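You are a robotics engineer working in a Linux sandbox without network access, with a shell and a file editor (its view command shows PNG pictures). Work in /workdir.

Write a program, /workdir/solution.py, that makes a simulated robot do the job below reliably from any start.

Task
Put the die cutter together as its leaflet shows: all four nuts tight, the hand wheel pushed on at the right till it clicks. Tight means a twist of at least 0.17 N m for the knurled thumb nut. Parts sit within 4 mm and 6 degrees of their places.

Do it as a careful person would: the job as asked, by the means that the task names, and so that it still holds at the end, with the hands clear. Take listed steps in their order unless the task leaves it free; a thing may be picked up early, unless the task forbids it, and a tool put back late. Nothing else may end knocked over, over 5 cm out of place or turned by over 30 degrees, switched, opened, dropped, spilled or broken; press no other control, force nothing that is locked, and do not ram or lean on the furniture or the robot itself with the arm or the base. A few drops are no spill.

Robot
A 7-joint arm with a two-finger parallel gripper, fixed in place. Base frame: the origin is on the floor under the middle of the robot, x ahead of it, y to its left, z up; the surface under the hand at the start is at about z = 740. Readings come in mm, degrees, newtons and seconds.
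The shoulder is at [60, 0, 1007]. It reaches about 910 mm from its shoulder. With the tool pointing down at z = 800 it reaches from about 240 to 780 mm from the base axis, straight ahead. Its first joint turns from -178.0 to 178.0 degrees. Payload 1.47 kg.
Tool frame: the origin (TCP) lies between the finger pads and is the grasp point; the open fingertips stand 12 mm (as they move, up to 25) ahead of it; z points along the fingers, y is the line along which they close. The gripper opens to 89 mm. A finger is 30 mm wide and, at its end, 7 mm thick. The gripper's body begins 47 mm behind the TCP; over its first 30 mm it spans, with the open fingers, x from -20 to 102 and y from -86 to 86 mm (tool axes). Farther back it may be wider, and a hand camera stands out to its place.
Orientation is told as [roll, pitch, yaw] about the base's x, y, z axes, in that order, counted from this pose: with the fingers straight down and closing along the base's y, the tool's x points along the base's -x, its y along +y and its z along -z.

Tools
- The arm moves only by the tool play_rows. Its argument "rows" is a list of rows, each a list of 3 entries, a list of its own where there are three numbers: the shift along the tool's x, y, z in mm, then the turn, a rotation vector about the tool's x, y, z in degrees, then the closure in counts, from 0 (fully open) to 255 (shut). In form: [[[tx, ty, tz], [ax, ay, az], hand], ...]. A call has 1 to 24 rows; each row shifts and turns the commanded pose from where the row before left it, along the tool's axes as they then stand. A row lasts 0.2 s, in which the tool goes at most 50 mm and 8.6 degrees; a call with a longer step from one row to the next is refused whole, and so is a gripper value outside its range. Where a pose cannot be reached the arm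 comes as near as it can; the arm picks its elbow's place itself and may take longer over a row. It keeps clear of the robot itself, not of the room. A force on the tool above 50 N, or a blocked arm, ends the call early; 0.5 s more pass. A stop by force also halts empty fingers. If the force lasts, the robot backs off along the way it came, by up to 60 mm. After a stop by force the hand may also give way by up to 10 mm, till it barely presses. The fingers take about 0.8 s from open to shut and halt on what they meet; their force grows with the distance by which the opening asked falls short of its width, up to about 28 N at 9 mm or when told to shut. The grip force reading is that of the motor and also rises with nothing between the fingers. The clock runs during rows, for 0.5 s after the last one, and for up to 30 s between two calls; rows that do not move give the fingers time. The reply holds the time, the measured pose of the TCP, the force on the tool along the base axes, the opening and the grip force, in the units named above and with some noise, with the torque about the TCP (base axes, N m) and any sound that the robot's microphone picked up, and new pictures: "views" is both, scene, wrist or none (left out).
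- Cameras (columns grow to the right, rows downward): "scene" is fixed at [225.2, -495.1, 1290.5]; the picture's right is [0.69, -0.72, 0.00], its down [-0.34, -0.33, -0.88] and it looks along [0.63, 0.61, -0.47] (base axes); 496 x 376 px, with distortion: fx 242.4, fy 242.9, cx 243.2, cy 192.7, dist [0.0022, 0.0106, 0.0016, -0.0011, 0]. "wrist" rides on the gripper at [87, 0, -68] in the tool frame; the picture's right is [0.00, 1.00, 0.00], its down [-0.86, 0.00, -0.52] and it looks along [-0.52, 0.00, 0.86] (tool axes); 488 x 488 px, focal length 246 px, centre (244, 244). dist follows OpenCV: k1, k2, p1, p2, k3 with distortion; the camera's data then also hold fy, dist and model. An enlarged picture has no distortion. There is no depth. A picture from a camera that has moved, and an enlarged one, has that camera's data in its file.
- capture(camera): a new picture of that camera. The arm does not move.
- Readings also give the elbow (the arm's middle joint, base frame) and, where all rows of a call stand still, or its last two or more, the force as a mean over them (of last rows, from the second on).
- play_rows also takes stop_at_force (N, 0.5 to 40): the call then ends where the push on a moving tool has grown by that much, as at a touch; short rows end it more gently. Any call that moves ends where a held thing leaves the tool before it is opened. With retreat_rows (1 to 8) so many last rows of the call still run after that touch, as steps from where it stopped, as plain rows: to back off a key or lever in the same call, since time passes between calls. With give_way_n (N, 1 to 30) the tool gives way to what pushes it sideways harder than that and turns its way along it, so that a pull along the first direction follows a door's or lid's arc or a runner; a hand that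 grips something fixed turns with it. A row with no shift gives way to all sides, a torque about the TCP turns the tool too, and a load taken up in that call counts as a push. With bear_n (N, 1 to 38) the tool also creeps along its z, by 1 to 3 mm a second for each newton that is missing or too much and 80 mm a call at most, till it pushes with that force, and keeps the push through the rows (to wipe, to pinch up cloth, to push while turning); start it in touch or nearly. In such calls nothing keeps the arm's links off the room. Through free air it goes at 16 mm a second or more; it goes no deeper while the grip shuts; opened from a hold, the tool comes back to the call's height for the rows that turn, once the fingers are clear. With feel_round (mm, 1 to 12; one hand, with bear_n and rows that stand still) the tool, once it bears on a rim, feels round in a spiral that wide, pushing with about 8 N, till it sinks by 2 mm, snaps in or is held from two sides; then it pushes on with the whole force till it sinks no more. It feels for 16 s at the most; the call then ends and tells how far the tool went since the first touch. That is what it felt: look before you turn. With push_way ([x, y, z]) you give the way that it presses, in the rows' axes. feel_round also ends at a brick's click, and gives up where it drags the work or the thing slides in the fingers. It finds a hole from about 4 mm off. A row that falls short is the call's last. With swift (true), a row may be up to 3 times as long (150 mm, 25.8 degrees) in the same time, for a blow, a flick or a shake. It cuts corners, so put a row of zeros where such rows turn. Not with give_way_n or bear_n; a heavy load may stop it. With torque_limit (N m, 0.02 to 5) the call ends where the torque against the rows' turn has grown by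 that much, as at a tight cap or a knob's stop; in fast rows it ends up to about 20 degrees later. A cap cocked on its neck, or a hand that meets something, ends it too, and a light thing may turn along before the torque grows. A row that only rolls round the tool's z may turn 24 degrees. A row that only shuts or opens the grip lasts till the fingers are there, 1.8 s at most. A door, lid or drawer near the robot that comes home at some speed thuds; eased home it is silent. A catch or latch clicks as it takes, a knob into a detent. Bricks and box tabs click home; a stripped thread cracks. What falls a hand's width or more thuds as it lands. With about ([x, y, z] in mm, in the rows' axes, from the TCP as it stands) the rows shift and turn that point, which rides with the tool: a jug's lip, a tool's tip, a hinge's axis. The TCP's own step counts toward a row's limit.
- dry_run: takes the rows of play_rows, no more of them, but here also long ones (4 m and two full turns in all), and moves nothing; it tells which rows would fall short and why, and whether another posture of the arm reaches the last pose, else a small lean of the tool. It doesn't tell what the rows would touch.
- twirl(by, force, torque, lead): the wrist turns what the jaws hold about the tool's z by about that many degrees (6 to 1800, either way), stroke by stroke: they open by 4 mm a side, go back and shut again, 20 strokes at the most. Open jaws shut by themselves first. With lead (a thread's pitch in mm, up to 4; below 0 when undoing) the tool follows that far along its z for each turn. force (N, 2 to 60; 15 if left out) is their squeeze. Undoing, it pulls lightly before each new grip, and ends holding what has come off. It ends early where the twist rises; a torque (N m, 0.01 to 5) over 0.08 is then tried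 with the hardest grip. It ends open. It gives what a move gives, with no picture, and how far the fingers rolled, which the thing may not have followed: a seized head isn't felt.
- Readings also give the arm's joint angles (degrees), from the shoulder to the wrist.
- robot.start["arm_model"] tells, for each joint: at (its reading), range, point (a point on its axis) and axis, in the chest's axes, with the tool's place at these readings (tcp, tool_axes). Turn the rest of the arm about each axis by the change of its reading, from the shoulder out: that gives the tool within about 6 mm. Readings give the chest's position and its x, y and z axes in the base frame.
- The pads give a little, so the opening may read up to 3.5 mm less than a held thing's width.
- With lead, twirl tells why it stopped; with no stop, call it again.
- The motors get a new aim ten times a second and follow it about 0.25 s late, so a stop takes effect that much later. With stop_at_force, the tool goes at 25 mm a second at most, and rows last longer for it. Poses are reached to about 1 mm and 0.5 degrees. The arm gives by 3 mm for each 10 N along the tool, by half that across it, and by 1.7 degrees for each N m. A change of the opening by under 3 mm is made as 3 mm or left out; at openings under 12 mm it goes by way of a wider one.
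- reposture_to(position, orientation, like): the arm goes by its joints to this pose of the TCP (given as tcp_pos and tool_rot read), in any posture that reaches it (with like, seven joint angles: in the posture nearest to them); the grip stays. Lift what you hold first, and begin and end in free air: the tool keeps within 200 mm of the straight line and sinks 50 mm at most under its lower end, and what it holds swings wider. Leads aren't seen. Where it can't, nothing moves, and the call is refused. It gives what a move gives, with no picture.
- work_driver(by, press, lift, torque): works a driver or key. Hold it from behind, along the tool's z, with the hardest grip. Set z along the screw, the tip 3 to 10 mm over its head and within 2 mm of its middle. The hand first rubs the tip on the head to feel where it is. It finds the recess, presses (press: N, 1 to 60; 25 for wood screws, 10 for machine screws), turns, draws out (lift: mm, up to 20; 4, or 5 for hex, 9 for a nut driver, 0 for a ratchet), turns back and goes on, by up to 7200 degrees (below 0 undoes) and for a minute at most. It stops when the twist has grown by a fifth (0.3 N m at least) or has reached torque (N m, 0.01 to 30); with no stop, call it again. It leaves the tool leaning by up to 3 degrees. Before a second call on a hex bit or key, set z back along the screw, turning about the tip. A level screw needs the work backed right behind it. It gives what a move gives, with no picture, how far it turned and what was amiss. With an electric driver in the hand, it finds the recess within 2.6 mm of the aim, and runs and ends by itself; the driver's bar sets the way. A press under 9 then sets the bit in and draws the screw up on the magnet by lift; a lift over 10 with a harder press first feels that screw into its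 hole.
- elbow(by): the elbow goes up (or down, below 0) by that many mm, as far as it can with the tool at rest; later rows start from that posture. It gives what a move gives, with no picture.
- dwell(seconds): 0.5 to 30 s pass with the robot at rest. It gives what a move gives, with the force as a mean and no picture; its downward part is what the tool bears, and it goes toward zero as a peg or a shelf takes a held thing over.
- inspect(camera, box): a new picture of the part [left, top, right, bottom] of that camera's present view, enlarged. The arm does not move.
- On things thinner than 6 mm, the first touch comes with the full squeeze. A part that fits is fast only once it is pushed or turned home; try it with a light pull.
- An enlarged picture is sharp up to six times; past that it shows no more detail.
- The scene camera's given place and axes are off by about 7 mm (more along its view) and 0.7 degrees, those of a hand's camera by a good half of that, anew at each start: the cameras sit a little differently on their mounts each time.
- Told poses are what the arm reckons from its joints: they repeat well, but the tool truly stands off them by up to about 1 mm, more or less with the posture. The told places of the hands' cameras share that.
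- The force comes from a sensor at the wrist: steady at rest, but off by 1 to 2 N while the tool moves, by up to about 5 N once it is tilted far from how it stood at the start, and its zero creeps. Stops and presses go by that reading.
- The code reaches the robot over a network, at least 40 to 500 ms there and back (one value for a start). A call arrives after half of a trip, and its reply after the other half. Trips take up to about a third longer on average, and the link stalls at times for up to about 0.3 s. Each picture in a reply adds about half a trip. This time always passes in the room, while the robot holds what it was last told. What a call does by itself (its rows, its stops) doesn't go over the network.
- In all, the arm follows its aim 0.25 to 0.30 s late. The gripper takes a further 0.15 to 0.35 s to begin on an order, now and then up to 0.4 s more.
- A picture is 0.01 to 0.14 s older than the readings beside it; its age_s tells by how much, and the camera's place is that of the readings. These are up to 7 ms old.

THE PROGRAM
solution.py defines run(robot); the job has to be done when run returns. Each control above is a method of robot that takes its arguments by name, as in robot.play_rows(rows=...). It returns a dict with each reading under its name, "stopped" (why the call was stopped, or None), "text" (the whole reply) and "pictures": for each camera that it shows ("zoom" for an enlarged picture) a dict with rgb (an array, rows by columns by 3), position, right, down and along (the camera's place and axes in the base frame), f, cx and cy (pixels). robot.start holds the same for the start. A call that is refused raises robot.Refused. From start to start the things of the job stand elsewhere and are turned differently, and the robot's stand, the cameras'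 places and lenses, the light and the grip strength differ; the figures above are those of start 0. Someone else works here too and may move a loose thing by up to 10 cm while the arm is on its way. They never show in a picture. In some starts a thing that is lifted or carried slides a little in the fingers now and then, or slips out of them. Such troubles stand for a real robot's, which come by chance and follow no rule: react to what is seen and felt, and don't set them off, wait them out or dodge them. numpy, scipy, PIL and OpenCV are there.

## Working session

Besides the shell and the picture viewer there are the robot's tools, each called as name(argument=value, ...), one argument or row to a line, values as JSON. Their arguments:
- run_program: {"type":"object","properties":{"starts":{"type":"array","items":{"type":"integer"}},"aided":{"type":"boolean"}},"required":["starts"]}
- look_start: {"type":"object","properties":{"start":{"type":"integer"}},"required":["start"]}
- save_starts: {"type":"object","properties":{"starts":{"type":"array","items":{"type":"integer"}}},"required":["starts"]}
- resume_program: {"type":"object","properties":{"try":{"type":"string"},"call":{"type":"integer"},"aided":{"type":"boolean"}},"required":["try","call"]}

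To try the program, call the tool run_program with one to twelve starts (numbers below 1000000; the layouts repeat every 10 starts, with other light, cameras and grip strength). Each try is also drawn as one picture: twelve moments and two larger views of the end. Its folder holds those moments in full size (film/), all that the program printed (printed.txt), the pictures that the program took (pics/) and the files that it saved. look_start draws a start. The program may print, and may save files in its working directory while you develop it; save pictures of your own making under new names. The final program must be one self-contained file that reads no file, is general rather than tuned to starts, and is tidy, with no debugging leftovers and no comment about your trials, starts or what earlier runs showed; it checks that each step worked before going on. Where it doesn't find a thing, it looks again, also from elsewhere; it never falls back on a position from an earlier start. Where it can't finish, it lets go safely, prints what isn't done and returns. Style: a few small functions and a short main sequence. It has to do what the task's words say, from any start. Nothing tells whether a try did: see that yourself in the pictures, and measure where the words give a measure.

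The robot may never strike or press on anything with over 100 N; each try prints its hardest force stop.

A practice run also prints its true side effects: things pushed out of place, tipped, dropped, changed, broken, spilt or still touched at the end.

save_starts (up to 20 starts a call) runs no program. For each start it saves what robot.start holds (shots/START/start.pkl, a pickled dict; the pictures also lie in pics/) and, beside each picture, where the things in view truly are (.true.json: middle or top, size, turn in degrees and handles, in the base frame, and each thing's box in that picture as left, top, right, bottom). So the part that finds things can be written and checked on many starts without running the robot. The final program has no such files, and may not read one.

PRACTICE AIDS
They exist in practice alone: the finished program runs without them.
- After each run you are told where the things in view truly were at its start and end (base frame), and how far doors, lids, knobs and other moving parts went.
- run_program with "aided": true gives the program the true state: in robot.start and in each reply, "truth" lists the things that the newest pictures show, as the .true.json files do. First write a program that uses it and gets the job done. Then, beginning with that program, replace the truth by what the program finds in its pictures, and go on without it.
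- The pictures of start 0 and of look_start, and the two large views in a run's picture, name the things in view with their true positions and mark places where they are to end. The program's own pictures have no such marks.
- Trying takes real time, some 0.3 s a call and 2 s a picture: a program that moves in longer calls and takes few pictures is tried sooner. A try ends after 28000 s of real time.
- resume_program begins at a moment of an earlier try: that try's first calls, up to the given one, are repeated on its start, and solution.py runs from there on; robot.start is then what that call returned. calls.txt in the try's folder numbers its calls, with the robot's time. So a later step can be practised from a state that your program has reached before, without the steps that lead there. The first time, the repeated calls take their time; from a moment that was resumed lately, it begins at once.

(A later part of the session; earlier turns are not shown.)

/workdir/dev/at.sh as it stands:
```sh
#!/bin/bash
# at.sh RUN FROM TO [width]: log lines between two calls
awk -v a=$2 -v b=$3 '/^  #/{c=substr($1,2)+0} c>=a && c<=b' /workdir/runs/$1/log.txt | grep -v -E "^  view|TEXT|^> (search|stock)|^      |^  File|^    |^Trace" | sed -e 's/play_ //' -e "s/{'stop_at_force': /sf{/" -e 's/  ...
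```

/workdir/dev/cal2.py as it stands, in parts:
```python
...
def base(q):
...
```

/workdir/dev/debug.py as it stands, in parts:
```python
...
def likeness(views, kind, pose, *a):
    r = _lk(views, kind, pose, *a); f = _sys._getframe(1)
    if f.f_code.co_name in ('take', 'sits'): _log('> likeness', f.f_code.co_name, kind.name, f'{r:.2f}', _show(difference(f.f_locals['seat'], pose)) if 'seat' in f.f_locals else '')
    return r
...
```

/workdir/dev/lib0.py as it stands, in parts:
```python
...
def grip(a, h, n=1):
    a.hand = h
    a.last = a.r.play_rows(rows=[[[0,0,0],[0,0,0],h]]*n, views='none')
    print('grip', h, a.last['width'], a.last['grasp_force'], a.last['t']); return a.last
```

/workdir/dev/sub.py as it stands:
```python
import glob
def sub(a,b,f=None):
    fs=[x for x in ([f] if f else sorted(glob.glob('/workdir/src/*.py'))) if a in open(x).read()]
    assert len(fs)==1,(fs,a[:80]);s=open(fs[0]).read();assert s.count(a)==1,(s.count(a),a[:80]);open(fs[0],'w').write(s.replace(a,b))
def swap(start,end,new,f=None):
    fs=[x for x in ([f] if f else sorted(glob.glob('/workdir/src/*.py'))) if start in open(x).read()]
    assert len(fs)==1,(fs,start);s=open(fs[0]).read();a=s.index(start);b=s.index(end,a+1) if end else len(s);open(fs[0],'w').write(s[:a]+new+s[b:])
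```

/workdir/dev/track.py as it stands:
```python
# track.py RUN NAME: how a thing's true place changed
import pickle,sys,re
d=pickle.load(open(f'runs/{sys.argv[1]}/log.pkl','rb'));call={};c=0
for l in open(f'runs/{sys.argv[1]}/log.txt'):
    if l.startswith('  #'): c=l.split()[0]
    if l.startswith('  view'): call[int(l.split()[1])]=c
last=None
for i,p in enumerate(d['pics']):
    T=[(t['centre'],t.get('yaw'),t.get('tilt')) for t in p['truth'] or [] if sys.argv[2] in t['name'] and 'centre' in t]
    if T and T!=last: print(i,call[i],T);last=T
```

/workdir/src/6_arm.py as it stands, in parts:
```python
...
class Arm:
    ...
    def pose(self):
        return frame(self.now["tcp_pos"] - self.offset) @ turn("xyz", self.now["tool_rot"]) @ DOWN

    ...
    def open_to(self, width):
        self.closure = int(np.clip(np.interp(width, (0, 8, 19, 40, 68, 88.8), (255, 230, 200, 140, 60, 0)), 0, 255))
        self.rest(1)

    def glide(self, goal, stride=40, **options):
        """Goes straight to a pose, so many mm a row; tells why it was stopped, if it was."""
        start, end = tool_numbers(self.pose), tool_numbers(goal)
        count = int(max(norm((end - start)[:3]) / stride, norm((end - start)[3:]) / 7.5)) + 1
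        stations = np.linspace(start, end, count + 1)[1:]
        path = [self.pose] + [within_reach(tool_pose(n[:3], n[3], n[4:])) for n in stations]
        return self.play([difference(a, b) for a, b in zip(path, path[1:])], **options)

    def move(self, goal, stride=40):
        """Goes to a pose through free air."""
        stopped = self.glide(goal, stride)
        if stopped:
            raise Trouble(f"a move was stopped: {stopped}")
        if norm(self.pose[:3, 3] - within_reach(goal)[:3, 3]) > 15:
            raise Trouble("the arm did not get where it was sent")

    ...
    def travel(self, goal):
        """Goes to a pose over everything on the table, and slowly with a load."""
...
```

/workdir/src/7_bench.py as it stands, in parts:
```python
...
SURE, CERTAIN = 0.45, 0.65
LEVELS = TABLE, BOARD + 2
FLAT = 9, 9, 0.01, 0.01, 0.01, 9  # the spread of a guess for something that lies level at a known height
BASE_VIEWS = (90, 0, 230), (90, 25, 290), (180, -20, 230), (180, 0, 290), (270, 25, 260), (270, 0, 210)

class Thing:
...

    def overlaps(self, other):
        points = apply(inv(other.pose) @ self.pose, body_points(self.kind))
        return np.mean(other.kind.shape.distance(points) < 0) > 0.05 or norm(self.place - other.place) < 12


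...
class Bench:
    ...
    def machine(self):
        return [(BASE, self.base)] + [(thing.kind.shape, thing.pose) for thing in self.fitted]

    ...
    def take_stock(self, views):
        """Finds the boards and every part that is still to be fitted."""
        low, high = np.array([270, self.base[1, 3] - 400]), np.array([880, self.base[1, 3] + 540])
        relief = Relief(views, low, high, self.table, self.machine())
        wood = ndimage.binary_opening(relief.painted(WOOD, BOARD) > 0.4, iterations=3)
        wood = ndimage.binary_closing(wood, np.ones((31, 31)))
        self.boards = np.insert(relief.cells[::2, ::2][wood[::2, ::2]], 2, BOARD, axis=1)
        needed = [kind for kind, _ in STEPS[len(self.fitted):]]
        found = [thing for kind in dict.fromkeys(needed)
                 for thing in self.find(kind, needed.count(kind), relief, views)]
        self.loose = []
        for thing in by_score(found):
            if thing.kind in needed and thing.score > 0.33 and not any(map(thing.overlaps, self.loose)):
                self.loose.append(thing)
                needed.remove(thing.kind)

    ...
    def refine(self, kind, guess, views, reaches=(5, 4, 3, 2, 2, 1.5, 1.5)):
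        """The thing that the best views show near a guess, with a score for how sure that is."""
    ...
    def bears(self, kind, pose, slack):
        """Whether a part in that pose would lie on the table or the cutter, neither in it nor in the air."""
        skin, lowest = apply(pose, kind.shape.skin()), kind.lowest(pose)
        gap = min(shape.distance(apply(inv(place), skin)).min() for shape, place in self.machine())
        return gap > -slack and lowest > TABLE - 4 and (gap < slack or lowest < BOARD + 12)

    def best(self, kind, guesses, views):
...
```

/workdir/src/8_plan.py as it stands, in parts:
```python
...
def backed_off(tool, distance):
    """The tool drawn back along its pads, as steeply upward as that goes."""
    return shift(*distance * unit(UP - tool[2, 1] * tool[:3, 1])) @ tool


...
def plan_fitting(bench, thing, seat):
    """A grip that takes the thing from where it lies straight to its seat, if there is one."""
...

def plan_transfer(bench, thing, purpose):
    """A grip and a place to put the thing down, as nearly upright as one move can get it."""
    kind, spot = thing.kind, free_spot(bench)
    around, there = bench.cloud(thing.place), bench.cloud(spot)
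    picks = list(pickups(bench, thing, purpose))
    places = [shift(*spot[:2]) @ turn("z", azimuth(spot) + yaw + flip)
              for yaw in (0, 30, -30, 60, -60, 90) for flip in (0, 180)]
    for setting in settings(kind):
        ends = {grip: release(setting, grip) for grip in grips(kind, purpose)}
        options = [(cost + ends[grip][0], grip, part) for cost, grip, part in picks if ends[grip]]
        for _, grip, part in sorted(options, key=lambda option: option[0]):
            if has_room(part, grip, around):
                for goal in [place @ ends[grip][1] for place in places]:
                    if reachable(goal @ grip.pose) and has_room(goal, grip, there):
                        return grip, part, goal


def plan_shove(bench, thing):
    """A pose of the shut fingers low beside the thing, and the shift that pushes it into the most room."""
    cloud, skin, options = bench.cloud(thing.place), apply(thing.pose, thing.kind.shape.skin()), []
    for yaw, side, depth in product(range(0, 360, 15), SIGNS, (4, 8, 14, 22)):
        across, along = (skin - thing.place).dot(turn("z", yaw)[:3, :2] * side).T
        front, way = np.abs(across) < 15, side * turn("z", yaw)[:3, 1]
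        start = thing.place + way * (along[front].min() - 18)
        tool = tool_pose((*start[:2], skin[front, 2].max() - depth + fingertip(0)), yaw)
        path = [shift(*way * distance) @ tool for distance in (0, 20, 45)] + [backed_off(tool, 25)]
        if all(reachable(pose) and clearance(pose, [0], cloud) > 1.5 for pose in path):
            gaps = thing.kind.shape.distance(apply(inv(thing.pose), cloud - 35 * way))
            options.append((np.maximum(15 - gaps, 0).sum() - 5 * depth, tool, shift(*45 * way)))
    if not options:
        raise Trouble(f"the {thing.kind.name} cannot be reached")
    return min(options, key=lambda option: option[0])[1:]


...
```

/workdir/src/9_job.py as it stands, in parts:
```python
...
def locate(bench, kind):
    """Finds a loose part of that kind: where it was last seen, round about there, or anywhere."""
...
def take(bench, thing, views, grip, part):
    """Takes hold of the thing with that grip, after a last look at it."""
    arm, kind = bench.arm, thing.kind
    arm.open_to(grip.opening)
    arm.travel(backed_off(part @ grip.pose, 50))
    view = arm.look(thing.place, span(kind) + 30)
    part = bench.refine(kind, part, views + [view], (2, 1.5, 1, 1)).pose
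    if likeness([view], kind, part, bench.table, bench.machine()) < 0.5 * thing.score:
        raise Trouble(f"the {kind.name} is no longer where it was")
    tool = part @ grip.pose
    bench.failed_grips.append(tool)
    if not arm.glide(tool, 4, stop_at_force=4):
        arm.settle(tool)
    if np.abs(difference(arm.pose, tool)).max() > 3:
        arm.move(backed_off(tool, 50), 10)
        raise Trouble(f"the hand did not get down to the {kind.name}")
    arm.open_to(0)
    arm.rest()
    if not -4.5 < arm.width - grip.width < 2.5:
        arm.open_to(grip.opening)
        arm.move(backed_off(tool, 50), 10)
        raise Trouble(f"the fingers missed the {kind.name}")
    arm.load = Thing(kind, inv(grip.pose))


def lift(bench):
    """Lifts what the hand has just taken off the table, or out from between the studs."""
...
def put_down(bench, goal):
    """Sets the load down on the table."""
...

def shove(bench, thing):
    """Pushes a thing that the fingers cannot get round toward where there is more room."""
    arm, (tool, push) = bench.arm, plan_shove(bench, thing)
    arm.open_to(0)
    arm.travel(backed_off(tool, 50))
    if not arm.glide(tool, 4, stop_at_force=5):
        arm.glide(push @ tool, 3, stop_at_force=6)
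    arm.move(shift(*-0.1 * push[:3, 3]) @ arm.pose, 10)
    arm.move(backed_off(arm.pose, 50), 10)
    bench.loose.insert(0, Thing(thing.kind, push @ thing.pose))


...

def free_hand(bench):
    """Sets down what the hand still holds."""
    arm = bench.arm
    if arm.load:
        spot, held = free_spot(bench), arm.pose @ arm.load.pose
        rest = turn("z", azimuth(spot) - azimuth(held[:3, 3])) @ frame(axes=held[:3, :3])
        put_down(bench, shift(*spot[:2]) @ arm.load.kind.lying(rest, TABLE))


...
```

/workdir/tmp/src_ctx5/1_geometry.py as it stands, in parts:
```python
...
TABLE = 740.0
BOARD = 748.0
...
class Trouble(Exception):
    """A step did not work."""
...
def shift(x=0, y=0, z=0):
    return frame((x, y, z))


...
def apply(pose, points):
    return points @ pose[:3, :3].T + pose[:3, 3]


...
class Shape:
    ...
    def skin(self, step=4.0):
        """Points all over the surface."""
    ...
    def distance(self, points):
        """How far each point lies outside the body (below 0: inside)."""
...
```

```bash
cd /workdir && bash dev/at.sh 028_start211 755 880 215 | grep -E "^(>|P|!)| #(77[0-3]|81[0-9]) " | grep -v "^> best" | sed -e 's/ | J.*//' -e 's/(v[v0-9 ]*)//g' | cut -c1-210; python dev/track.py 028_start211 'knurled thumb nut' | sed -n '1,8p' | cut -c1-190; python dev/track.py 028_start211 'hand wheel'; python dev/lv.py 4 0.65 028_start211:154,155,156,157,158,159,160,161
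```

```text
> likeness sits nut 0.89 [0.1 -0.3 0.3 0.1 -0.1 0. ]
> sits ( nut [27. 41. 121.5 0. 0. 0. ]) => True
> tighten ( [27. 41. 128.5 0. 0. 0. ]) => [27. 41. 121.5 0. 0. 0. ]
> make_sure ( nut[549.8 -285.7 758.6 -0.4 -0.7 9. ]s0.92 ) => nut[549.8 -285.7 758.6 0.2 1.1 -171. ]s0.93
> locate ( nut) => (nut[549.8 -285.7 758.6 0.2 1.1 -171. ]s0.93 )
> plan_fitting ( nut[549.8 -285.7 758.6 0.2 1.1 -171. ]s0.93 [586.7 -60.5 868.5 -0. -0. 0.1]) => (grip(w22.5 b9.5 [0. -0. 20. 180. 0. -0.]) [549.8 -285.7 758.6 0.1 -1.1 -6. ] None)
> likeness take nut 0.90 
 #770 t1356 1 [550.8,-285.8,779.1] [-0.5,0.9,173.8] F [-0.2,-0.5,1.1] w 36.4
 #771 t1358 1 [550.8,-286.0,779.3] [-0.5,0.9,173.8] F [-0.1,-0.3,1.1] w 22.8
 #772 t1358 2 [550.8,-286.0,779.3] [-0.5,0.9,173.8] F [-0.2,-0.4,1.2] w 22.8
> take ( nut[549.8 -285.7 758.6 0.2 1.1 -171. ]s0.93  grip(w22.5 b9.5 [0. -0. 20. 180. 0. -0.]) [549.8 -285.7 758.6 0.1 -1.1 -6. ]) => None
 #773 t1360 7 sf{20} [551.0,-287.0,809.9] [-0.5,1.0,173.8] F [-0.2,-0.5,1.0] w 0.0 STOP row 7: the held thing left the tool; the commanded pose is now the measured one
P Trying again: the nut slipped out of the fingers.
> likeness sits nut 0.04 [0.4 -1. -0.6 -0.2 -0.2 -0. ]
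> sits ( nut [-27. -41. 128.5 0. 0. 0. ]) => False
> make_sure ( nut[549.3 -286.5 758.2 5.5 -2. 8.9]s0.72 ) => nut[549.2 -286.4 758.7 2.7 -2. 8.9]s0.91
> look_round ( nut[550. -286.6 809.7 -179.5 -1. -6.2]s0.00) => (nut[549.2 -286.4 758.7 2.7 -2. 8.9]s0.91 )
> locate ( nut) => (nut[549.2 -286.4 758.7 2.7 -2. 8.9]s0.91 )
> plan_fitting ( nut[549.2 -286.4 758.7 2.7 -2. 8.9]s0.91 [586.7 -60.5 868.5 -0. -0. 0.1]) => (grip(w22.5 b9.5 [0. -0. 20. 180. 0. -0.]) [549.2 -286.4 758.7 0.3 3.3 -111. ] None)
> likeness take nut 0.90 
 #811 t1422 13 sf{4} [549.7,-286.9,777.5] [-0.1,-1.0,69.4] F [-0.4,-0.5,1.4] w 35.6
 #812 t1423 1 [549.9,-287.2,778.5] [-0.1,-1.0,68.9] F [-0.2,-0.4,1.3] w 35.6
 #813 t1425 1 [549.9,-287.2,778.5] [-0.1,-1.0,68.9] F [-0.3,-0.3,1.3] w 22.4
 #814 t1426 2 [549.9,-287.2,778.5] [-0.1,-1.0,68.9] F [-0.3,-0.3,1.2] w 22.4
> take ( nut[549.2 -286.4 758.7 2.7 -2. 8.9]s0.91  grip(w22.5 b9.5 [0. -0. 20. 180. 0. -0.]) [549.2 -286.4 758.7 0.3 3.3 -111. ]) => None
 #815 t1428 7 sf{20} [550.1,-287.1,808.7] [-0.1,-1.0,68.9] F [0.0,-0.3,1.0] w 22.4
 #816 t1430 6 [549.5,-287.8,913.5] [-0.1,-1.0,68.8] F [-0.1,-0.6,0.6] w 22.4
 #817 t1432 15 [575.8,-129.6,913.5] [-0.4,0.1,145.8] F [0.4,-0.3,1.3] w 0.0 STOP row 11: the held thing left the tool; the commanded pose is now the measured on heard: thud
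! line_up TROUBLE the nut slipped out of the fingers
! lower_on TROUBLE the nut slipped out of the fingers
P Trying again: the nut slipped out of the fingers.
 #818 t1433 1 [575.1,-129.9,934.1] [-0.4,0.1,145.9] F [0.2,-0.6,1.5] w 0.0
 #819 t1434 3 [622.9,-33.8,934.4] [0.1,0.0,128.3] F [-0.3,-0.9,1.2] w 0.0
> likeness sits nut 0.04 [0.8 -0.7 -0.3 -0.1 0.1 -0. ]
> sits ( nut [-27. -41. 128.5 0. 0. 0. ]) => False
> make_sure ( nut[652.7 -193.5 750.7 -0.9 -2.3 9. ]s0.62 ) => nut[652.2 -193.7 760.2 82.6 21.2 -75.5]s0.64
> look_round ( nut[574.8 -129.4 913.4 -179.6 -0.1 -34.2]s0.00) => (nut[652.2 -193.7 760.2 82.6 21.2 -75.5]s0.64 )
> locate ( nut) => (nut[652.2 -193.7 760.2 82.6 21.2 -75.5]s0.64 )
> plan_fitting ( nut[652.2 -193.7 760.2 82.6 21.2 -75.5]s0.64 [586.7 -60.5 868.5 -0. -0. 0.1]) => None
> plan_transfer ( nut[652.2 -193.7 760.2 82.6 21.2 -75.5]s0.64 move) => None
> plan_transfer ( nut[652.2 -193.7 760.2 82.6 21.2 -75.5]s0.64 reach) => None
! plan_shove TROUBLE the nut cannot be reached
P Trying again: the nut cannot be reached.
> likeness sits nut 0.04 [0.9 -0.3 -0. -0.4 0.4 0. ]
> sits ( nut [-27. -41. 128.5 0. 0. 0. ]) => False
> make_sure ( nut[501.1 -36.6 761.3 -1.4 0.4 9. ]s0.75 ) => nut[502. -38.3 764.6 -89.1 -76.7 -134. ]s0.37
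> look_round ( nut[631.5 -153.1 922.5 180. 0.1 27. ]s0.00) => (nut[502. -38.3 764.6 -89.1 -76.7 -134. ]s0.37 )
0 #3 [([492.0, -33.0, 747.0], 43.0, 0), ([442.0, -232.0, 747.0], 128.0, 0), ([454.0, -310.0, 747.0], -55.0, 0), ([552.0, -286.0, 755.0], 152.0, 0)]
89 #454 [([492.0, -33.0, 747.0], 43.0, 0), ([442.0, -232.0, 747.0], 128.0, 0), ([454.0, -310.0, 747.0], -55.0, 0), ([551.0, -286.0, 755.0], 152.0, 0)]
135 #717 [([492.0, -33.0, 747.0], 43.0, 0), ([442.0, -232.0, 747.0], 128.0, 0), ([641.0, 21.0, 883.0], 36.0, 1), ([551.0, -286.0, 755.0], 152.0, 0)]
137 #731 [([492.0, -33.0, 747.0], 43.0, 0), ([442.0, -232.0, 747.0], 128.0, 0), ([642.0, 21.0, 865.0], 36.0, 0), ([551.0, -286.0, 755.0], 152.0, 0)]
139 #752 [([492.0, -33.0, 747.0], 43.0, 0), ([442.0, -232.0, 747.0], 128.0, 0), ([642.0, 21.0, 859.0], 22.0, 0), ([551.0, -286.0, 755.0], 152.0, 0)]
144 #778 [([492.0, -33.0, 747.0], 43.0, 0), ([442.0, -232.0, 747.0], 128.0, 0), ([642.0, 21.0, 859.0], 22.0, 0), ([550.0, -287.0, 755.0], 135.0, 0)]
154 #822 [([492.0, -33.0, 747.0], 43.0, 0), ([442.0, -232.0, 747.0], 128.0, 0), ([642.0, 21.0, 859.0], 22.0, 0), ([656.0, -193.0, 759.0], -72.0, 90)]
195 #962 [([492.0, -33.0, 747.0], 43.0, 0), ([588.0, -61.0, 884.0], 89.0, 2), ([642.0, 21.0, 859.0], 22.0, 0), ([656.0, -193.0, 759.0], -72.0, 90)]
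0 #3 [([648.0, -214.0, 775.0], -79.0, 86)]
89 #454 [([647.0, -214.0, 775.0], -78.0, 86)]
154 #822 [([647.0, -221.0, 775.0], -29.0, 86)]
```

View /workdir/tmp/m.png

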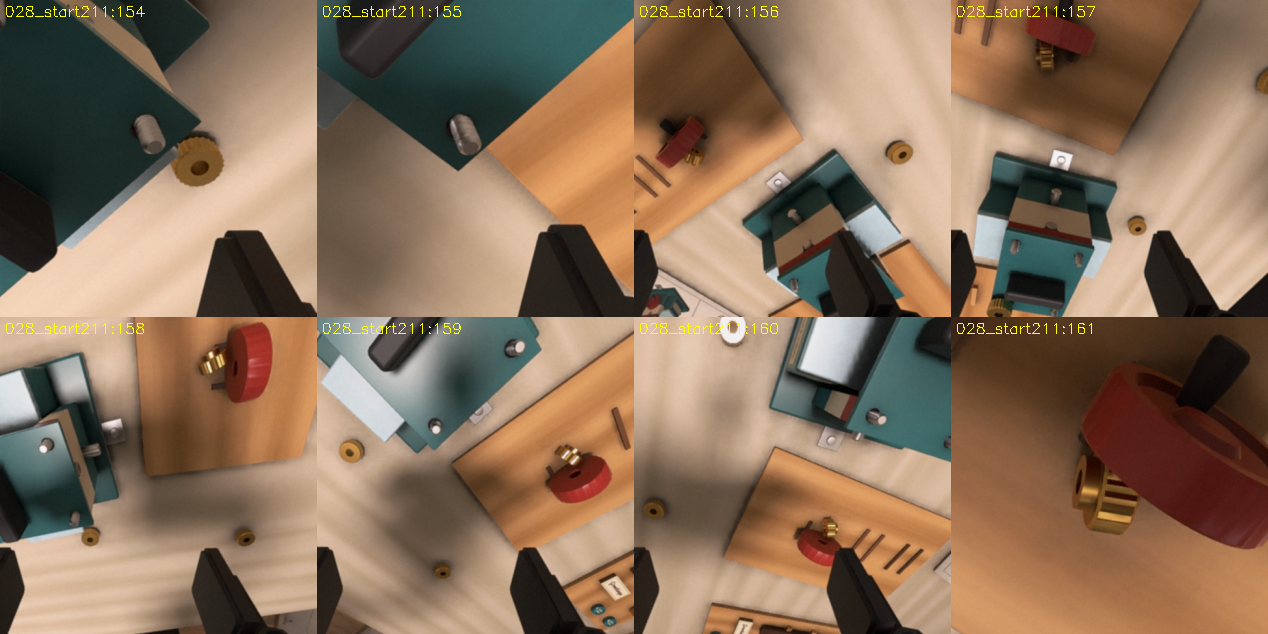

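```bash
cd /workdir && python - <<'E'
import sys; sys.path.insert(0,'dev')
from sub import *
# presence check
sub('''    part = bench.refine(kind, part, views + [view], (2, 1.5, 1, 1)).pose
    if likeness([view], kind, part, bench.table, bench.machine()) < 0.5 * thing.score:
        raise Trouble(f"the {kind.name} is no longer where it was")
    tool = part @ grip.pose
''','''    if bench.refine(kind, part, [view]).score < 0.2 * thing.score:
        raise Trouble(f"the {kind.name} is no longer where it was")
    tool = bench.refine(kind, part, views + [view], (2, 1.5, 1, 1)).pose @ grip.pose
''')
# work area
sub('''LEVELS = TABLE, BOARD + 2
''','''LEVELS = TABLE, BOARD + 2
LEFT_EDGE = 530  # how far the table reaches to the left of the base
''')
sub("np.array([880, self.base[1, 3] + 540])","np.array([880, self.base[1, 3] + LEFT_EDGE])")
sub('''        return gap > -slack and lowest > TABLE - 4 and (gap < slack or lowest < BOARD + 12)
''','''        on_table = lowest < BOARD + 12 and pose[1, 3] < self.base[1, 3] + LEFT_EDGE
        return gap > -slack and lowest > TABLE - 4 and (gap < slack or on_table)
''')
sub('''    def overlaps(self, other):''','''    def gap(self, other):
        return other.kind.shape.distance(apply(inv(other.pose) @ self.pose, self.kind.shape.skin())).min()

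    def overlaps(self, other):''')
# planner
sub('def plan_transfer(bench, thing, purpose):','def plan_transfer(bench, thing, purpose="move"):')
sub('''                        return grip, part, goal


def plan_shove''','''                        return grip, part, goal
    return plan_transfer(bench, thing, "reach") if purpose == "move" else None


def plan_shove''')
sub('''    if not options:
        raise Trouble(f"the {thing.kind.name} cannot be reached")
    return min(options, key=lambda option: option[0])[1:]
''','''    return min(options, key=lambda option: option[0])[1:] if options else None
''')
swap('def shove(bench, thing):','def free_hand','''def carry(bench, thing, views, grip, part, goal):
    """Takes a thing and lifts it; where there is a goal, puts it down there."""
    take(bench, thing, views, grip, part)
    lift(bench)
    if goal is not None:
        put_down(bench, goal)


def shove(bench, thing, tool, push):
    """Pushes a thing that the fingers cannot get round toward where there is more room."""
    arm = bench.arm
    arm.open_to(0)
    arm.travel(backed_off(tool, 50))
    if not arm.glide(tool, 4, stop_at_force=5):
        arm.glide(push @ tool, 3, stop_at_force=6)
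    arm.move(shift(*-0.1 * push[:3, 3]) @ arm.pose, 10)
    arm.move(backed_off(arm.pose, 50), 10)
    bench.loose.insert(0, Thing(thing.kind, push @ thing.pose))


def clear_round(bench, thing):
    """Sets aside the loose part that lies nearest to a thing, if that is near enough to be in the way."""
    bench.loose.sort(key=thing.gap)
    if bench.loose and thing.gap(bench.loose[0]) < 30:
        bench.loose.insert(1, thing)
        other, views = locate(bench, bench.loose[0].kind)
        if plan := plan_transfer(bench, other):
            return carry(bench, other, views, *plan)
        bench.loose = [other if entry is thing else entry for entry in bench.loose]
    raise Trouble(f"the {thing.kind.name} cannot be reached")


def fetch(bench, kind, place):
    """Gets a part into the hand, ready for its place, if need be by way of a free spot on the table."""
    for _ in range(6):
        thing, views = locate(bench, kind)
        if plan := plan_fitting(bench, thing, bench.base @ place) or plan_transfer(bench, thing):
            carry(bench, thing, views, *plan)
        elif plan := plan_shove(bench, thing):
            shove(bench, thing, *plan)
        else:
            clear_round(bench, thing)
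        if bench.arm.load:
            return
    raise Trouble(f"the {kind.name} could not be stood upright")


''')
E
grep -n "likeness\|view" dev/debug.py | head -20; grep -n -B3 -A1 "likeness take" runs/028_start212/log.txt | head -12 | cut -c1-200; cat dev/trace.txt
```

```text
32:def _view(self, picture, width, mount):
34:    _PICS.append(dict(pic={**{k: v for k, v in picture.items() if k != 'rgb'}, 'png': cv2.imencode('.jpg', picture['rgb'], [cv2.IMWRITE_JPEG_QUALITY, 98, cv2.IMWRITE_JPEG_SAMPLING_FACTOR, cv2.IMWRITE_JPEG_SAMPLING_FACTOR_444])[1]}, width=width, mount=mount, fits=[], truth=_TRUTH[0])); _log('  view', self.n)
35:View.__init__ = _view
37:def fit(views, shape, guess, spread, *a, **k):
38:    T = _fit(views, shape, guess, spread, *a, **k)
40:    for v in views:
41:        if len(_PICS[v.n]['fits']) < 40: _PICS[v.n]['fits'].append((name, T, guess, [w.n for w in views]))
49:                o = {a: b for a, b in k.items() if a not in ('rows', 'views')}
53:            if name not in ('play_rows', 'inspect', 'capture', 'reposture_to') or set(k) - {'rows', 'views', 'stop_at_force', 'camera', 'box', 'position', 'orientation', 'like'}: _log('  TEXT', r['text'].replace('\n', ' | '))
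60:_lk = likeness
61:def likeness(views, kind, pose, *a):
62:    r = _lk(views, kind, pose, *a); f = _sys._getframe(1)
63:    if f.f_code.co_name in ('take', 'sits'): _log('> likeness', f.f_code.co_name, kind.name, f'{r:.2f}', _show(difference(f.f_locals['seat'], pose)) if 'seat' in f.f_locals else '')
71:def _stock(self, views):
72:    _R[0] = self; _ts(self, views); _log('> stock', *[_show(t) + '\n     ' for t in self.loose])
117-  #93 t141 play_ 3  [488.2, -1.7, 851.6] [0.2, 0.1, 105.0] F [0.3, -0.1, -0.3] w 27.5  | J [16, 2, -16, 135, 1, 43, 74]
118-  #94 t142 play_ 1  [487.6, -1.4, 851.5] [0.2, 0.1, 105.1] F [0.2, 0.1, -0.4] w 27.5  | J [16, 2, -16, 135, 1, 43, 74]
119-  view 28
120:> likeness take tall block 0.90 
121-  #96 t145 play_ 13 {'stop_at_force': 4} [487.5, -1.9, 800.7] [0.1, -0.1, 104.8] F [0.3, -0.3, -0.7] w 27.5  | J [15, 9, -16, 137, 4, 34, 72]
--
174-  #133 t212 play_ 3  [650.6, -13.7, 821.0] [0.1, -15.8, 95.9] F [0.4, -0.1, -0.7] w 88.7  | J [9, 37, -20, 92, 31, 61, 59]
175-  #134 t213 play_ 1  [650.6, -13.8, 821.0] [0.1, -15.8, 95.9] F [0.4, -0.1, -0.7] w 88.7  | J [9, 37, -20, 92, 31, 61, 59]
176-  view 35
177:> likeness take tall block 0.55 
178-  #136 t217 play_ 13 {'stop_at_force': 4} [650.8, -14.4, 768.9] [0.2, -15.8, 95.9] F [0.6, -0.4, -0.5] w 88.7  | J [8, 42, -18, 93, 34, 56, 57]
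--
find_base plan_fitting plan_transfer plan_shove plan_slide take see_load line_up put_down lower_on sink sits twirl tighten push_on locate look_round straighten_plate
```

```bash
cd /workdir && ls src dev && wc -l src/*.py && ls -d */ | head -30 && ls tries 2>/dev/null | tail -15
```

```text
dev:
at.sh
build.py
cal0.py
cal1.py
cal2.py
common.py
debug.py
geo.py
inject.py
jt.py
lib0.py
logm.py
lr.sh
lv.py
mont.py
ortho.py
ov.py
rep.sh
short.py
sub.py
t1.py
t10.py
t11.py
t12.py
t13.py
t14.py
t15.py
t16.py
t17.py
t18.py
t19.py
t2.py
t3.py
t4.py
t5.py
t6.py
t7.py
t8.py
t9.py
tl.sh
trace.txt
track.py
vis0.py

src:
1_geometry.py
2_models.py
3_kinds.py
4_vision.py
5_search.py
6_arm.py
7_bench.py
8_plan.py
9_job.py
  181 src/1_geometry.py
   75 src/2_models.py
   92 src/3_kinds.py
  111 src/4_vision.py
  115 src/5_search.py
  176 src/6_arm.py
  181 src/7_bench.py
  169 src/8_plan.py
  325 src/9_job.py
 1425 total
dev/
pics/
runs/
shots/
src/
start0/
tmp/
```

```bash
cd /workdir && cat src/7_*.py src/8_*.py
```

```text
# ------------------------------------------------------------------ what is on the table

SURE, CERTAIN = 0.45, 0.65
LEVELS = TABLE, BOARD + 2
LEFT_EDGE = 530  # how far the table reaches to the left of the base
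FLAT = 9, 9, 0.01, 0.01, 0.01, 9  # the spread of a guess for something that lies level at a known height
BASE_VIEWS = (90, 0, 230), (90, 25, 290), (180, -20, 230), (180, 0, 290), (270, 25, 260), (270, 0, 210)


class Thing:
    def __init__(self, kind, pose, score=1.0):
        self.kind, self.pose, self.score = kind, pose, score

    @property
    def place(self):
        return self.pose[:3, 3]

    def gap(self, other):
        return other.kind.shape.distance(apply(inv(other.pose) @ self.pose, self.kind.shape.skin())).min()

    def overlaps(self, other):
        points = apply(inv(other.pose) @ self.pose, body_points(self.kind))
        return np.mean(other.kind.shape.distance(points) < 0) > 0.05 or norm(self.place - other.place) < 12


def by_score(things):
    return sorted(things, key=lambda thing: -thing.score)


class Bench:
    """The cutter's base, the parts on it, the parts still loose, and the boards they lie on."""

    def __init__(self, arm):
        self.arm, self.base, self.table, self.boards = arm, None, None, None
        self.loose, self.fitted, self.ghosts, self.failed_grips = [], [], [], []

    def survey(self):
        """Finds the base and the parts."""
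        for aside in 0, 6, -6:
            views = sweep(self.arm, aside)
            self.table = table_colour(views)
            self.base = find_base(self.arm, views, self.table)
            if self.base is not None:
                return self.take_stock(views)
        raise Missing("the cutter's base was not found")

    def machine(self):
        return [(BASE, self.base)] + [(thing.kind.shape, thing.pose) for thing in self.fitted]

    def without(self, kind):
        """The same bench, but for the fitted parts of that kind."""
        other = copy(self)
        other.fitted = [thing for thing in self.fitted if thing.kind is not kind]
        return other

    def take_stock(self, views):
        """Finds the boards and every part that is still to be fitted."""
        low, high = np.array([270, self.base[1, 3] - 400]), np.array([880, self.base[1, 3] + LEFT_EDGE])
        relief = Relief(views, low, high, self.table, self.machine())
        wood = ndimage.binary_opening(relief.painted(WOOD, BOARD) > 0.4, iterations=3)
        wood = ndimage.binary_closing(wood, np.ones((31, 31)))
        self.boards = np.insert(relief.cells[::2, ::2][wood[::2, ::2]], 2, BOARD, axis=1)
        needed = [kind for kind, _ in STEPS[len(self.fitted):]]
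        found = [thing for kind in dict.fromkeys(needed)
                 for thing in self.find(kind, needed.count(kind), relief, views)]
        self.loose = []
        for thing in by_score(found):
            if thing.kind in needed and thing.score > 0.33 and not any(map(thing.overlaps, self.loose)):
                self.loose.append(thing)
                needed.remove(thing.kind)

    def find(self, kind, count, relief, views):
        """Things that may be parts of that kind; it goes on till so many are beyond doubt."""
        things, certain = [], []
        for guess in relief.guesses(kind, kind.rests, LEVELS)[:30 + 15 * count]:
            if len(certain) < count and not any(map(Thing(kind, guess).overlaps, certain)):
                thing = self.refine(kind, guess, views)
                thing.score *= 0.7 ** sum(ghost.kind is kind and ghost.overlaps(thing) for ghost in self.ghosts)
                things.append(thing)
                if thing.score > CERTAIN and not any(map(thing.overlaps, certain)):
                    certain.append(thing)
        return things

    def refine(self, kind, guess, views, reaches=(5, 4, 3, 2, 2, 1.5, 1.5)):
        """The thing that the best views show near a guess, with a score for how sure that is."""
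        inside = apply(guess, body_points(kind))
        worth = {view: view.shows(inside, self.machine()).mean() * view.focal / norm(view.eye - guess[:3, 3])
                 for view in views}
        views = sorted(filter(worth.get, views), key=worth.get)[-4:] or views[:1]
        pose = fit(views, kind.shape, guess, [3, 3, 3, 5, 5, 5], reaches, self.machine())
        score = likeness(views, kind, pose, self.table, self.machine()) * plausibility(kind, pose)
        return Thing(kind, pose, score * (1 if self.bears(kind, pose, 3) and len(views) > 1 else 0.6))

    def bears(self, kind, pose, slack):
        """Whether a part in that pose would lie on the table or the cutter, neither in it nor in the air."""
        skin, lowest = apply(pose, kind.shape.skin()), kind.lowest(pose)
        gap = min(shape.distance(apply(inv(place), skin)).min() for shape, place in self.machine())
        on_table = lowest < BOARD + 12 and pose[1, 3] < self.base[1, 3] + LEFT_EDGE
        return gap > -slack and lowest > TABLE - 4 and (gap < slack or on_table)

    def best(self, kind, guesses, views):
        """The best match near any of the guesses, leaving out parts known to be others."""
        alike = [thing for thing in self.loose + self.fitted if thing.kind.paint is kind.paint]
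        things = [self.refine(kind, guess, views) for guess in guesses]
        things = [thing for thing in things if not any(map(thing.overlaps, alike))]
        return by_score([Thing(kind, guesses[0], 0), *things])[0]

    def make_sure(self, thing, views):
        """The thing as close views show it, tried either way round; while doubt remains, from many more guesses."""
        kind, (spread, count, enough) = thing.kind, (60, 25, 0.82) if thing.kind is NUT else (5, 5, 0.7)
        thing = self.best(kind, [thing.pose @ flip for flip in FLIPS], views)
        for changes in np.random.default_rng(0).normal(0, [1.5] * 3 + [spread] * 3, (3, count, 6)):
            if 0.2 < thing.score < enough:
                tries = by_score(self.refine(kind, thing.pose @ flip @ nudge(change), views, (3, 2, 1.5, 1))
                                 for flip, change in product(FLIPS, changes))
                thing = self.best(kind, [other.pose @ flip for other in (thing, *tries[:4]) for flip in FLIPS], views)
        return thing

    def search(self, near, views, radius, tries):
        """The best match for a thing that lies on the table within so many mm of where it was."""
        relief = Relief(views, near.place[:2] - radius, near.place[:2] + radius, self.table, self.machine())
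        return self.best(near.kind, [near.pose] + relief.guesses(near.kind, near.kind.rests, LEVELS)[:tries], views)

    def search_fallen(self, near, views, radius, tries):
        """The best match for a thing that may lie any way round, and on the cutter too."""
        relief = Relief(views, near.place[:2] - radius, near.place[:2] + radius, self.table, ())
        guesses = relief.guesses(near.kind, near.kind.tumbles(), np.arange(TABLE, TABLE + STUD_TOP + 8, 8))
        guesses = islice((guess for guess in guesses if self.bears(near.kind, guess, 6)), tries)
        return self.best(near.kind, [near.pose, *guesses], views)

    def cloud(self, centre, radius=190):
        """Points on everything that the arm has to keep off: what is near a place, and what is tall."""
        things = self.machine() + [(thing.kind.shape, thing.pose) for thing in self.loose]
        leaflet = grid(np.arange(0, 330, 8), np.arange(-260, 260, 8)).reshape(-1, 2) @ [[0.55, 0, 0.83], [0, 1, 0]]
        points = np.vstack([self.boards, apply(self.base @ shift(x=225), leaflet)]
                           + [apply(pose, shape.skin()) for shape, pose in things])
        return points[(norm(points[:, :2] - centre[:2], axis=1) < radius) | (points[:, 2] > TABLE + 60)]


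def sweep(arm, aside):
    """Views of the whole table, from places that lie so many degrees further round."""
    views = []
    for radius, bearings, side in ((350, range(-46, 65, 22), 90), (520, range(58, -43, -20), 270),
                                   (665, range(-34, 60, 13), 90)):
        for bearing in np.add(bearings, aside):
            views.append(arm.look_from(tool_pose(polar(bearing, radius, 950), bearing + side)))
    return views


def table_colour(views):
    points = grid(np.arange(300, 440, 6), np.arange(-200, 400, 6), [TABLE]).reshape(-1, 3)
    return np.median(np.vstack([view.colours(points[None])[0][view.shows(points)] for view in views]), 0)


def find_base(arm, views, table):
    """Finds the cutter's base as the largest teal patch, and sets the camera right by it."""
    relief = Relief(views, (350, -300), (750, 400), table, ())
    teal = ndimage.gaussian_filter(relief.painted(TEAL, TABLE + 24), 20)[40:-40, 40:-40]
    spot = relief.cells[40:-40, 40:-40][np.unravel_index(teal.argmax(), teal.shape)]
    middle, close = np.r_[spot, TABLE + 60], []
    for yaw, lean, distance in BASE_VIEWS:
        tool = tool_pose((0, 0, 0), yaw) @ turn("y", -lean)
        close.append(arm.look_from(shift(*middle - apply(tool @ CAMERA @ turn("x", 10), distance * UP)) @ tool,
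                                   middle, 230))
    guesses = [shift(*spot + (x, y), TABLE) @ turn("z", yaw) for x, y, yaw in product((-12, 0, 12), repeat=3)]
    guesses = [fit(close[::2], BASE, guess, FLAT, (12, 10, 8)) for guess in guesses]
    guess = min(guesses, key=lambda pose: misfit(close, pose))
    base, mount = calibrate(close + [view for view in views if norm(view.eye - middle) < 330], guess)
    if support(close, BASE, base) > SURE:
        arm.mount = mount
        for view in views:
            view.camera = view.told @ mount
        return base


def misfit(views, base):
    """How far the edges seen lie from the base's outline, on average."""
    found = [find_edges(view, BASE, base, 12, ())[2:] for view in views]
    return np.mean(np.concatenate([np.where(clear > 0.5, np.abs(offset), 12) for offset, clear in found]))


# ------------------------------------------------------------------ choosing how to take a part

ACROSS = {"x": turn("z", 90), "y": turn("z", 0), "z": turn("x", 90)}


class Grip:
    """A pose of the tool in a part's frame, and how deep the part then sits between the pads."""

    def __init__(self, kind, pinch, flip, lean, aside, beyond, gap):
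        middle, axis, self.width = pinch
        self.opening = min(round(self.width + 2 * gap), 88)
        self.pose = (frame(middle) @ ACROSS[axis] @ turn("z", flip) @ turn("y", lean) @ DOWN
                     @ shift(aside, 0, beyond - fingertip(self.width)))
        points = apply(inv(self.pose), kind.shape.skin(2.0))
        x, _, z = points[np.abs(np.abs(points[:, 1]) - self.width / 2) < 0.3].T
        self.bite = np.minimum(15 - np.abs(x), fingertip(self.width) - z).max(initial=0)
        self.fits = self.bite > 4 and hand_shape(self.opening).distance(points[::3]).min() > 2
        self.cost = 3 * (kind.pinches.index(pinch) - min(self.bite, 10) - gap)


@cache
def grips(kind, purpose):
    """The grips to "fit" a part with, to "move" it, or to "reach" it with a corner of the pads."""
    pinches, leans = (kind.pinches[:1], kind.leans) if purpose == "fit" else (kind.pinches, range(-180, 180, 15))
    depths = (5, 3, 1.2) if purpose == "fit" else (8, 6, 4, 2.5, 1.2, 0, -2, -5, -8)
    asides = (10, -10) if purpose == "reach" else (0,)
    every = [Grip(kind, *choice) for choice in product(pinches, (0, 180), leans, asides, depths, (6.5, 3.5))]
    return [grip for grip in every if grip.fits]


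def headroom(tool, width):
    """How far the hand stays above the table."""
    return apply(tool, hand_shape(round(width)).skin(999))[:, 2].min() - TABLE


def clearance(tool, widths, cloud):
    """The least gap of the wrist, and of the hand at those openings, to the cloud or the table."""
    x, y, z = apply(inv(tool), cloud).T
    points = np.column_stack([x, y, z])[(np.abs(y) < 95) & (z < 30) & (np.abs(x) < np.where(z < -42, 120, 25))]
    gaps = [min(hand_shape(round(width)).distance(points).min(initial=5), headroom(tool, width) + 1)
            for width in widths]
    return min(*gaps, norm(cloud - wrist(tool), axis=1).min() - 100)


def backed_off(tool, distance):
    """The tool drawn back along its pads, as steeply upward as that goes."""
    return shift(*distance * unit(UP - tool[2, 1] * tool[:3, 1])) @ tool


def has_room(part, grip, cloud):
    """Whether the hand can come down to that grip and shut."""
    tool = part @ grip.pose
    return (clearance(tool, (grip.width, grip.opening), cloud) > 1.5
            and all(clearance(backed_off(tool, distance), [grip.opening], cloud) > 1.5 for distance in (12, 30, 50)))


def shortfall(tool, width, cloud):
    """How far above that pose the tool has to let go to keep off the cutter; None if that is too far."""
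    return next((rise for rise in np.arange(0, 11, 0.5)
                 if clearance(shift(z=rise) @ tool, (width, width + 6), cloud) > 1.2), None)


def lean_of(tool):
    return angle(tool[:3, 2], -UP)


def twist(tool):
    """How far the last joint is turned from the middle of its range."""
    return abs(tool_numbers(tool)[3] - azimuth(tool[:3, 3]) - 180)


def is_handy(tool):
    """Whether the tool points more or less down, with the fingers more or less side by side."""
    return tool[2, 2] < -0.47 and abs(tool[2, 1]) < 0.65


def awkwardness(tool):
    return lean_of(tool) * (1 + lean_of(tool) / 60) + 120 * abs(tool[2, 1])


def pickups(bench, thing, purpose):
    """Reachable ways to take a thing, as (cost, grip, pose of the part that the grip refers to)."""
    for twin, grip in product(thing.kind.twins, grips(thing.kind, purpose)):
        tool = thing.pose @ twin @ grip.pose
        if is_handy(tool) and reachable(tool):
            failures = sum(np.abs(difference(tool, failed)).max() < 10 for failed in bench.failed_grips)
            if failures < 3:
                yield awkwardness(tool) + twist(tool) / 30 + grip.cost + 50 * failures, grip, thing.pose @ twin


def plan_fitting(bench, thing, seat):
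    """A grip that takes the thing from where it lies straight to its seat, if there is one."""
    around, machine = bench.cloud(thing.place), bench.cloud(seat[:3, 3])
    options = [(cost + 2 * awkwardness(seat @ grip.pose) + twist(seat @ grip.pose) / 15, grip, part)
               for cost, grip, part in pickups(bench, thing, "fit") if reachable(seat @ grip.pose)]
    for _, grip, part in sorted(options, key=lambda option: option[0]):
        if has_room(part, grip, around) and shortfall(seat @ grip.pose, grip.width, machine) is not None:
            return grip, part, None


def free_spot(bench):
    """The roomiest place on the table within easy reach."""
    spots = grid(np.arange(360, 500, 10), np.arange(-200, 400, 10), [TABLE]).reshape(-1, 3)
    spots = spots[norm(spots[:, :2] - SHOULDER[:2], axis=1) < 480]
    return spots[KDTree(bench.cloud(spots.mean(0), 600)[:, :2]).query(spots[:, :2])[0].argmax()]


def settings(kind):
    """Ways to set a part down, the best first: at rest, or tipped so that it settles upright."""
    def settles(rest):
        skin = apply(rest, kind.shape.skin())
        lever = skin[skin[:, 2].argmin()] - skin.mean(0)
        return lever[:2] @ unit(rest[:2, 2]) > -0.2 * lever[2]

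    tipped = [turn(axis, degrees) for degrees in (25, 60) for axis in "xy"]
    rests = kind.rests + [rest for rest in tipped if kind.tilt(rest) > 20 and settles(rest)]
    return [kind.lying(rest, TABLE) for rest in sorted(rests, key=kind.tilt)]


def release(setting, grip):
    """What it costs to let go of a part in that setting, and the pose, raised as far as the hand needs."""
    tool = setting @ grip.pose
    rise = max(0, 1 - headroom(tool, grip.width)) if is_handy(tool) else np.inf
    return (awkwardness(tool) + 5 * rise, shift(z=rise) @ setting) if rise < 12 else None


def plan_transfer(bench, thing, purpose="move"):
    """A grip and a place to put the thing down, as nearly upright as one move can get it."""
    kind, spot = thing.kind, free_spot(bench)
    around, there = bench.cloud(thing.place), bench.cloud(spot)
    picks = list(pickups(bench, thing, purpose))
    places = [shift(*spot[:2]) @ turn("z", azimuth(spot) + yaw + flip)
              for yaw in (0, 30, -30, 60, -60, 90) for flip in (0, 180)]
    for setting in settings(kind):
        ends = {grip: release(setting, grip) for grip in grips(kind, purpose)}
        options = [(cost + ends[grip][0], grip, part) for cost, grip, part in picks if ends[grip]]
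        for _, grip, part in sorted(options, key=lambda option: option[0]):
            if has_room(part, grip, around):
                for goal in [place @ ends[grip][1] for place in places]:
                    if reachable(goal @ grip.pose) and has_room(goal, grip, there):
                        return grip, part, goal
    return plan_transfer(bench, thing, "reach") if purpose == "move" else None


def plan_shove(bench, thing):
    """A pose of the shut fingers low beside the thing, and the shift that pushes it into the most room."""
    cloud, skin, options = bench.cloud(thing.place), apply(thing.pose, thing.kind.shape.skin()), []
    for yaw, side, depth in product(range(0, 360, 15), SIGNS, (4, 8, 14, 22)):
        across, along = (skin - thing.place).dot(turn("z", yaw)[:3, :2] * side).T
        front, way = np.abs(across) < 15, side * turn("z", yaw)[:3, 1]
        start = thing.place + way * (along[front].min() - 18)
        tool = tool_pose((*start[:2], skin[front, 2].max() - depth + fingertip(0)), yaw)
        path = [shift(*way * distance) @ tool for distance in (0, 20, 45)] + [backed_off(tool, 25)]
        if all(reachable(pose) and clearance(pose, [0], cloud) > 1.5 for pose in path):
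            gaps = thing.kind.shape.distance(apply(inv(thing.pose), cloud - 35 * way))
            options.append((np.maximum(15 - gaps, 0).sum() - 5 * depth, tool, shift(*45 * way)))
    return min(options, key=lambda option: option[0])[1:] if options else None


def plan_slide(bench, thing, seat):
    """A grip that has room both where the thing lies and at its seat close by."""
    cloud = bench.cloud(thing.place)
    for _, grip, part in sorted(pickups(bench, thing, "move"), key=lambda option: option[0]):
        goal = seat @ inv(thing.pose) @ part
        if reachable(goal @ grip.pose) and has_room(part, grip, cloud) and has_room(goal, grip, cloud):
            return grip, part, goal
    raise Trouble(f"the {thing.kind.name} cannot be put straight")
```

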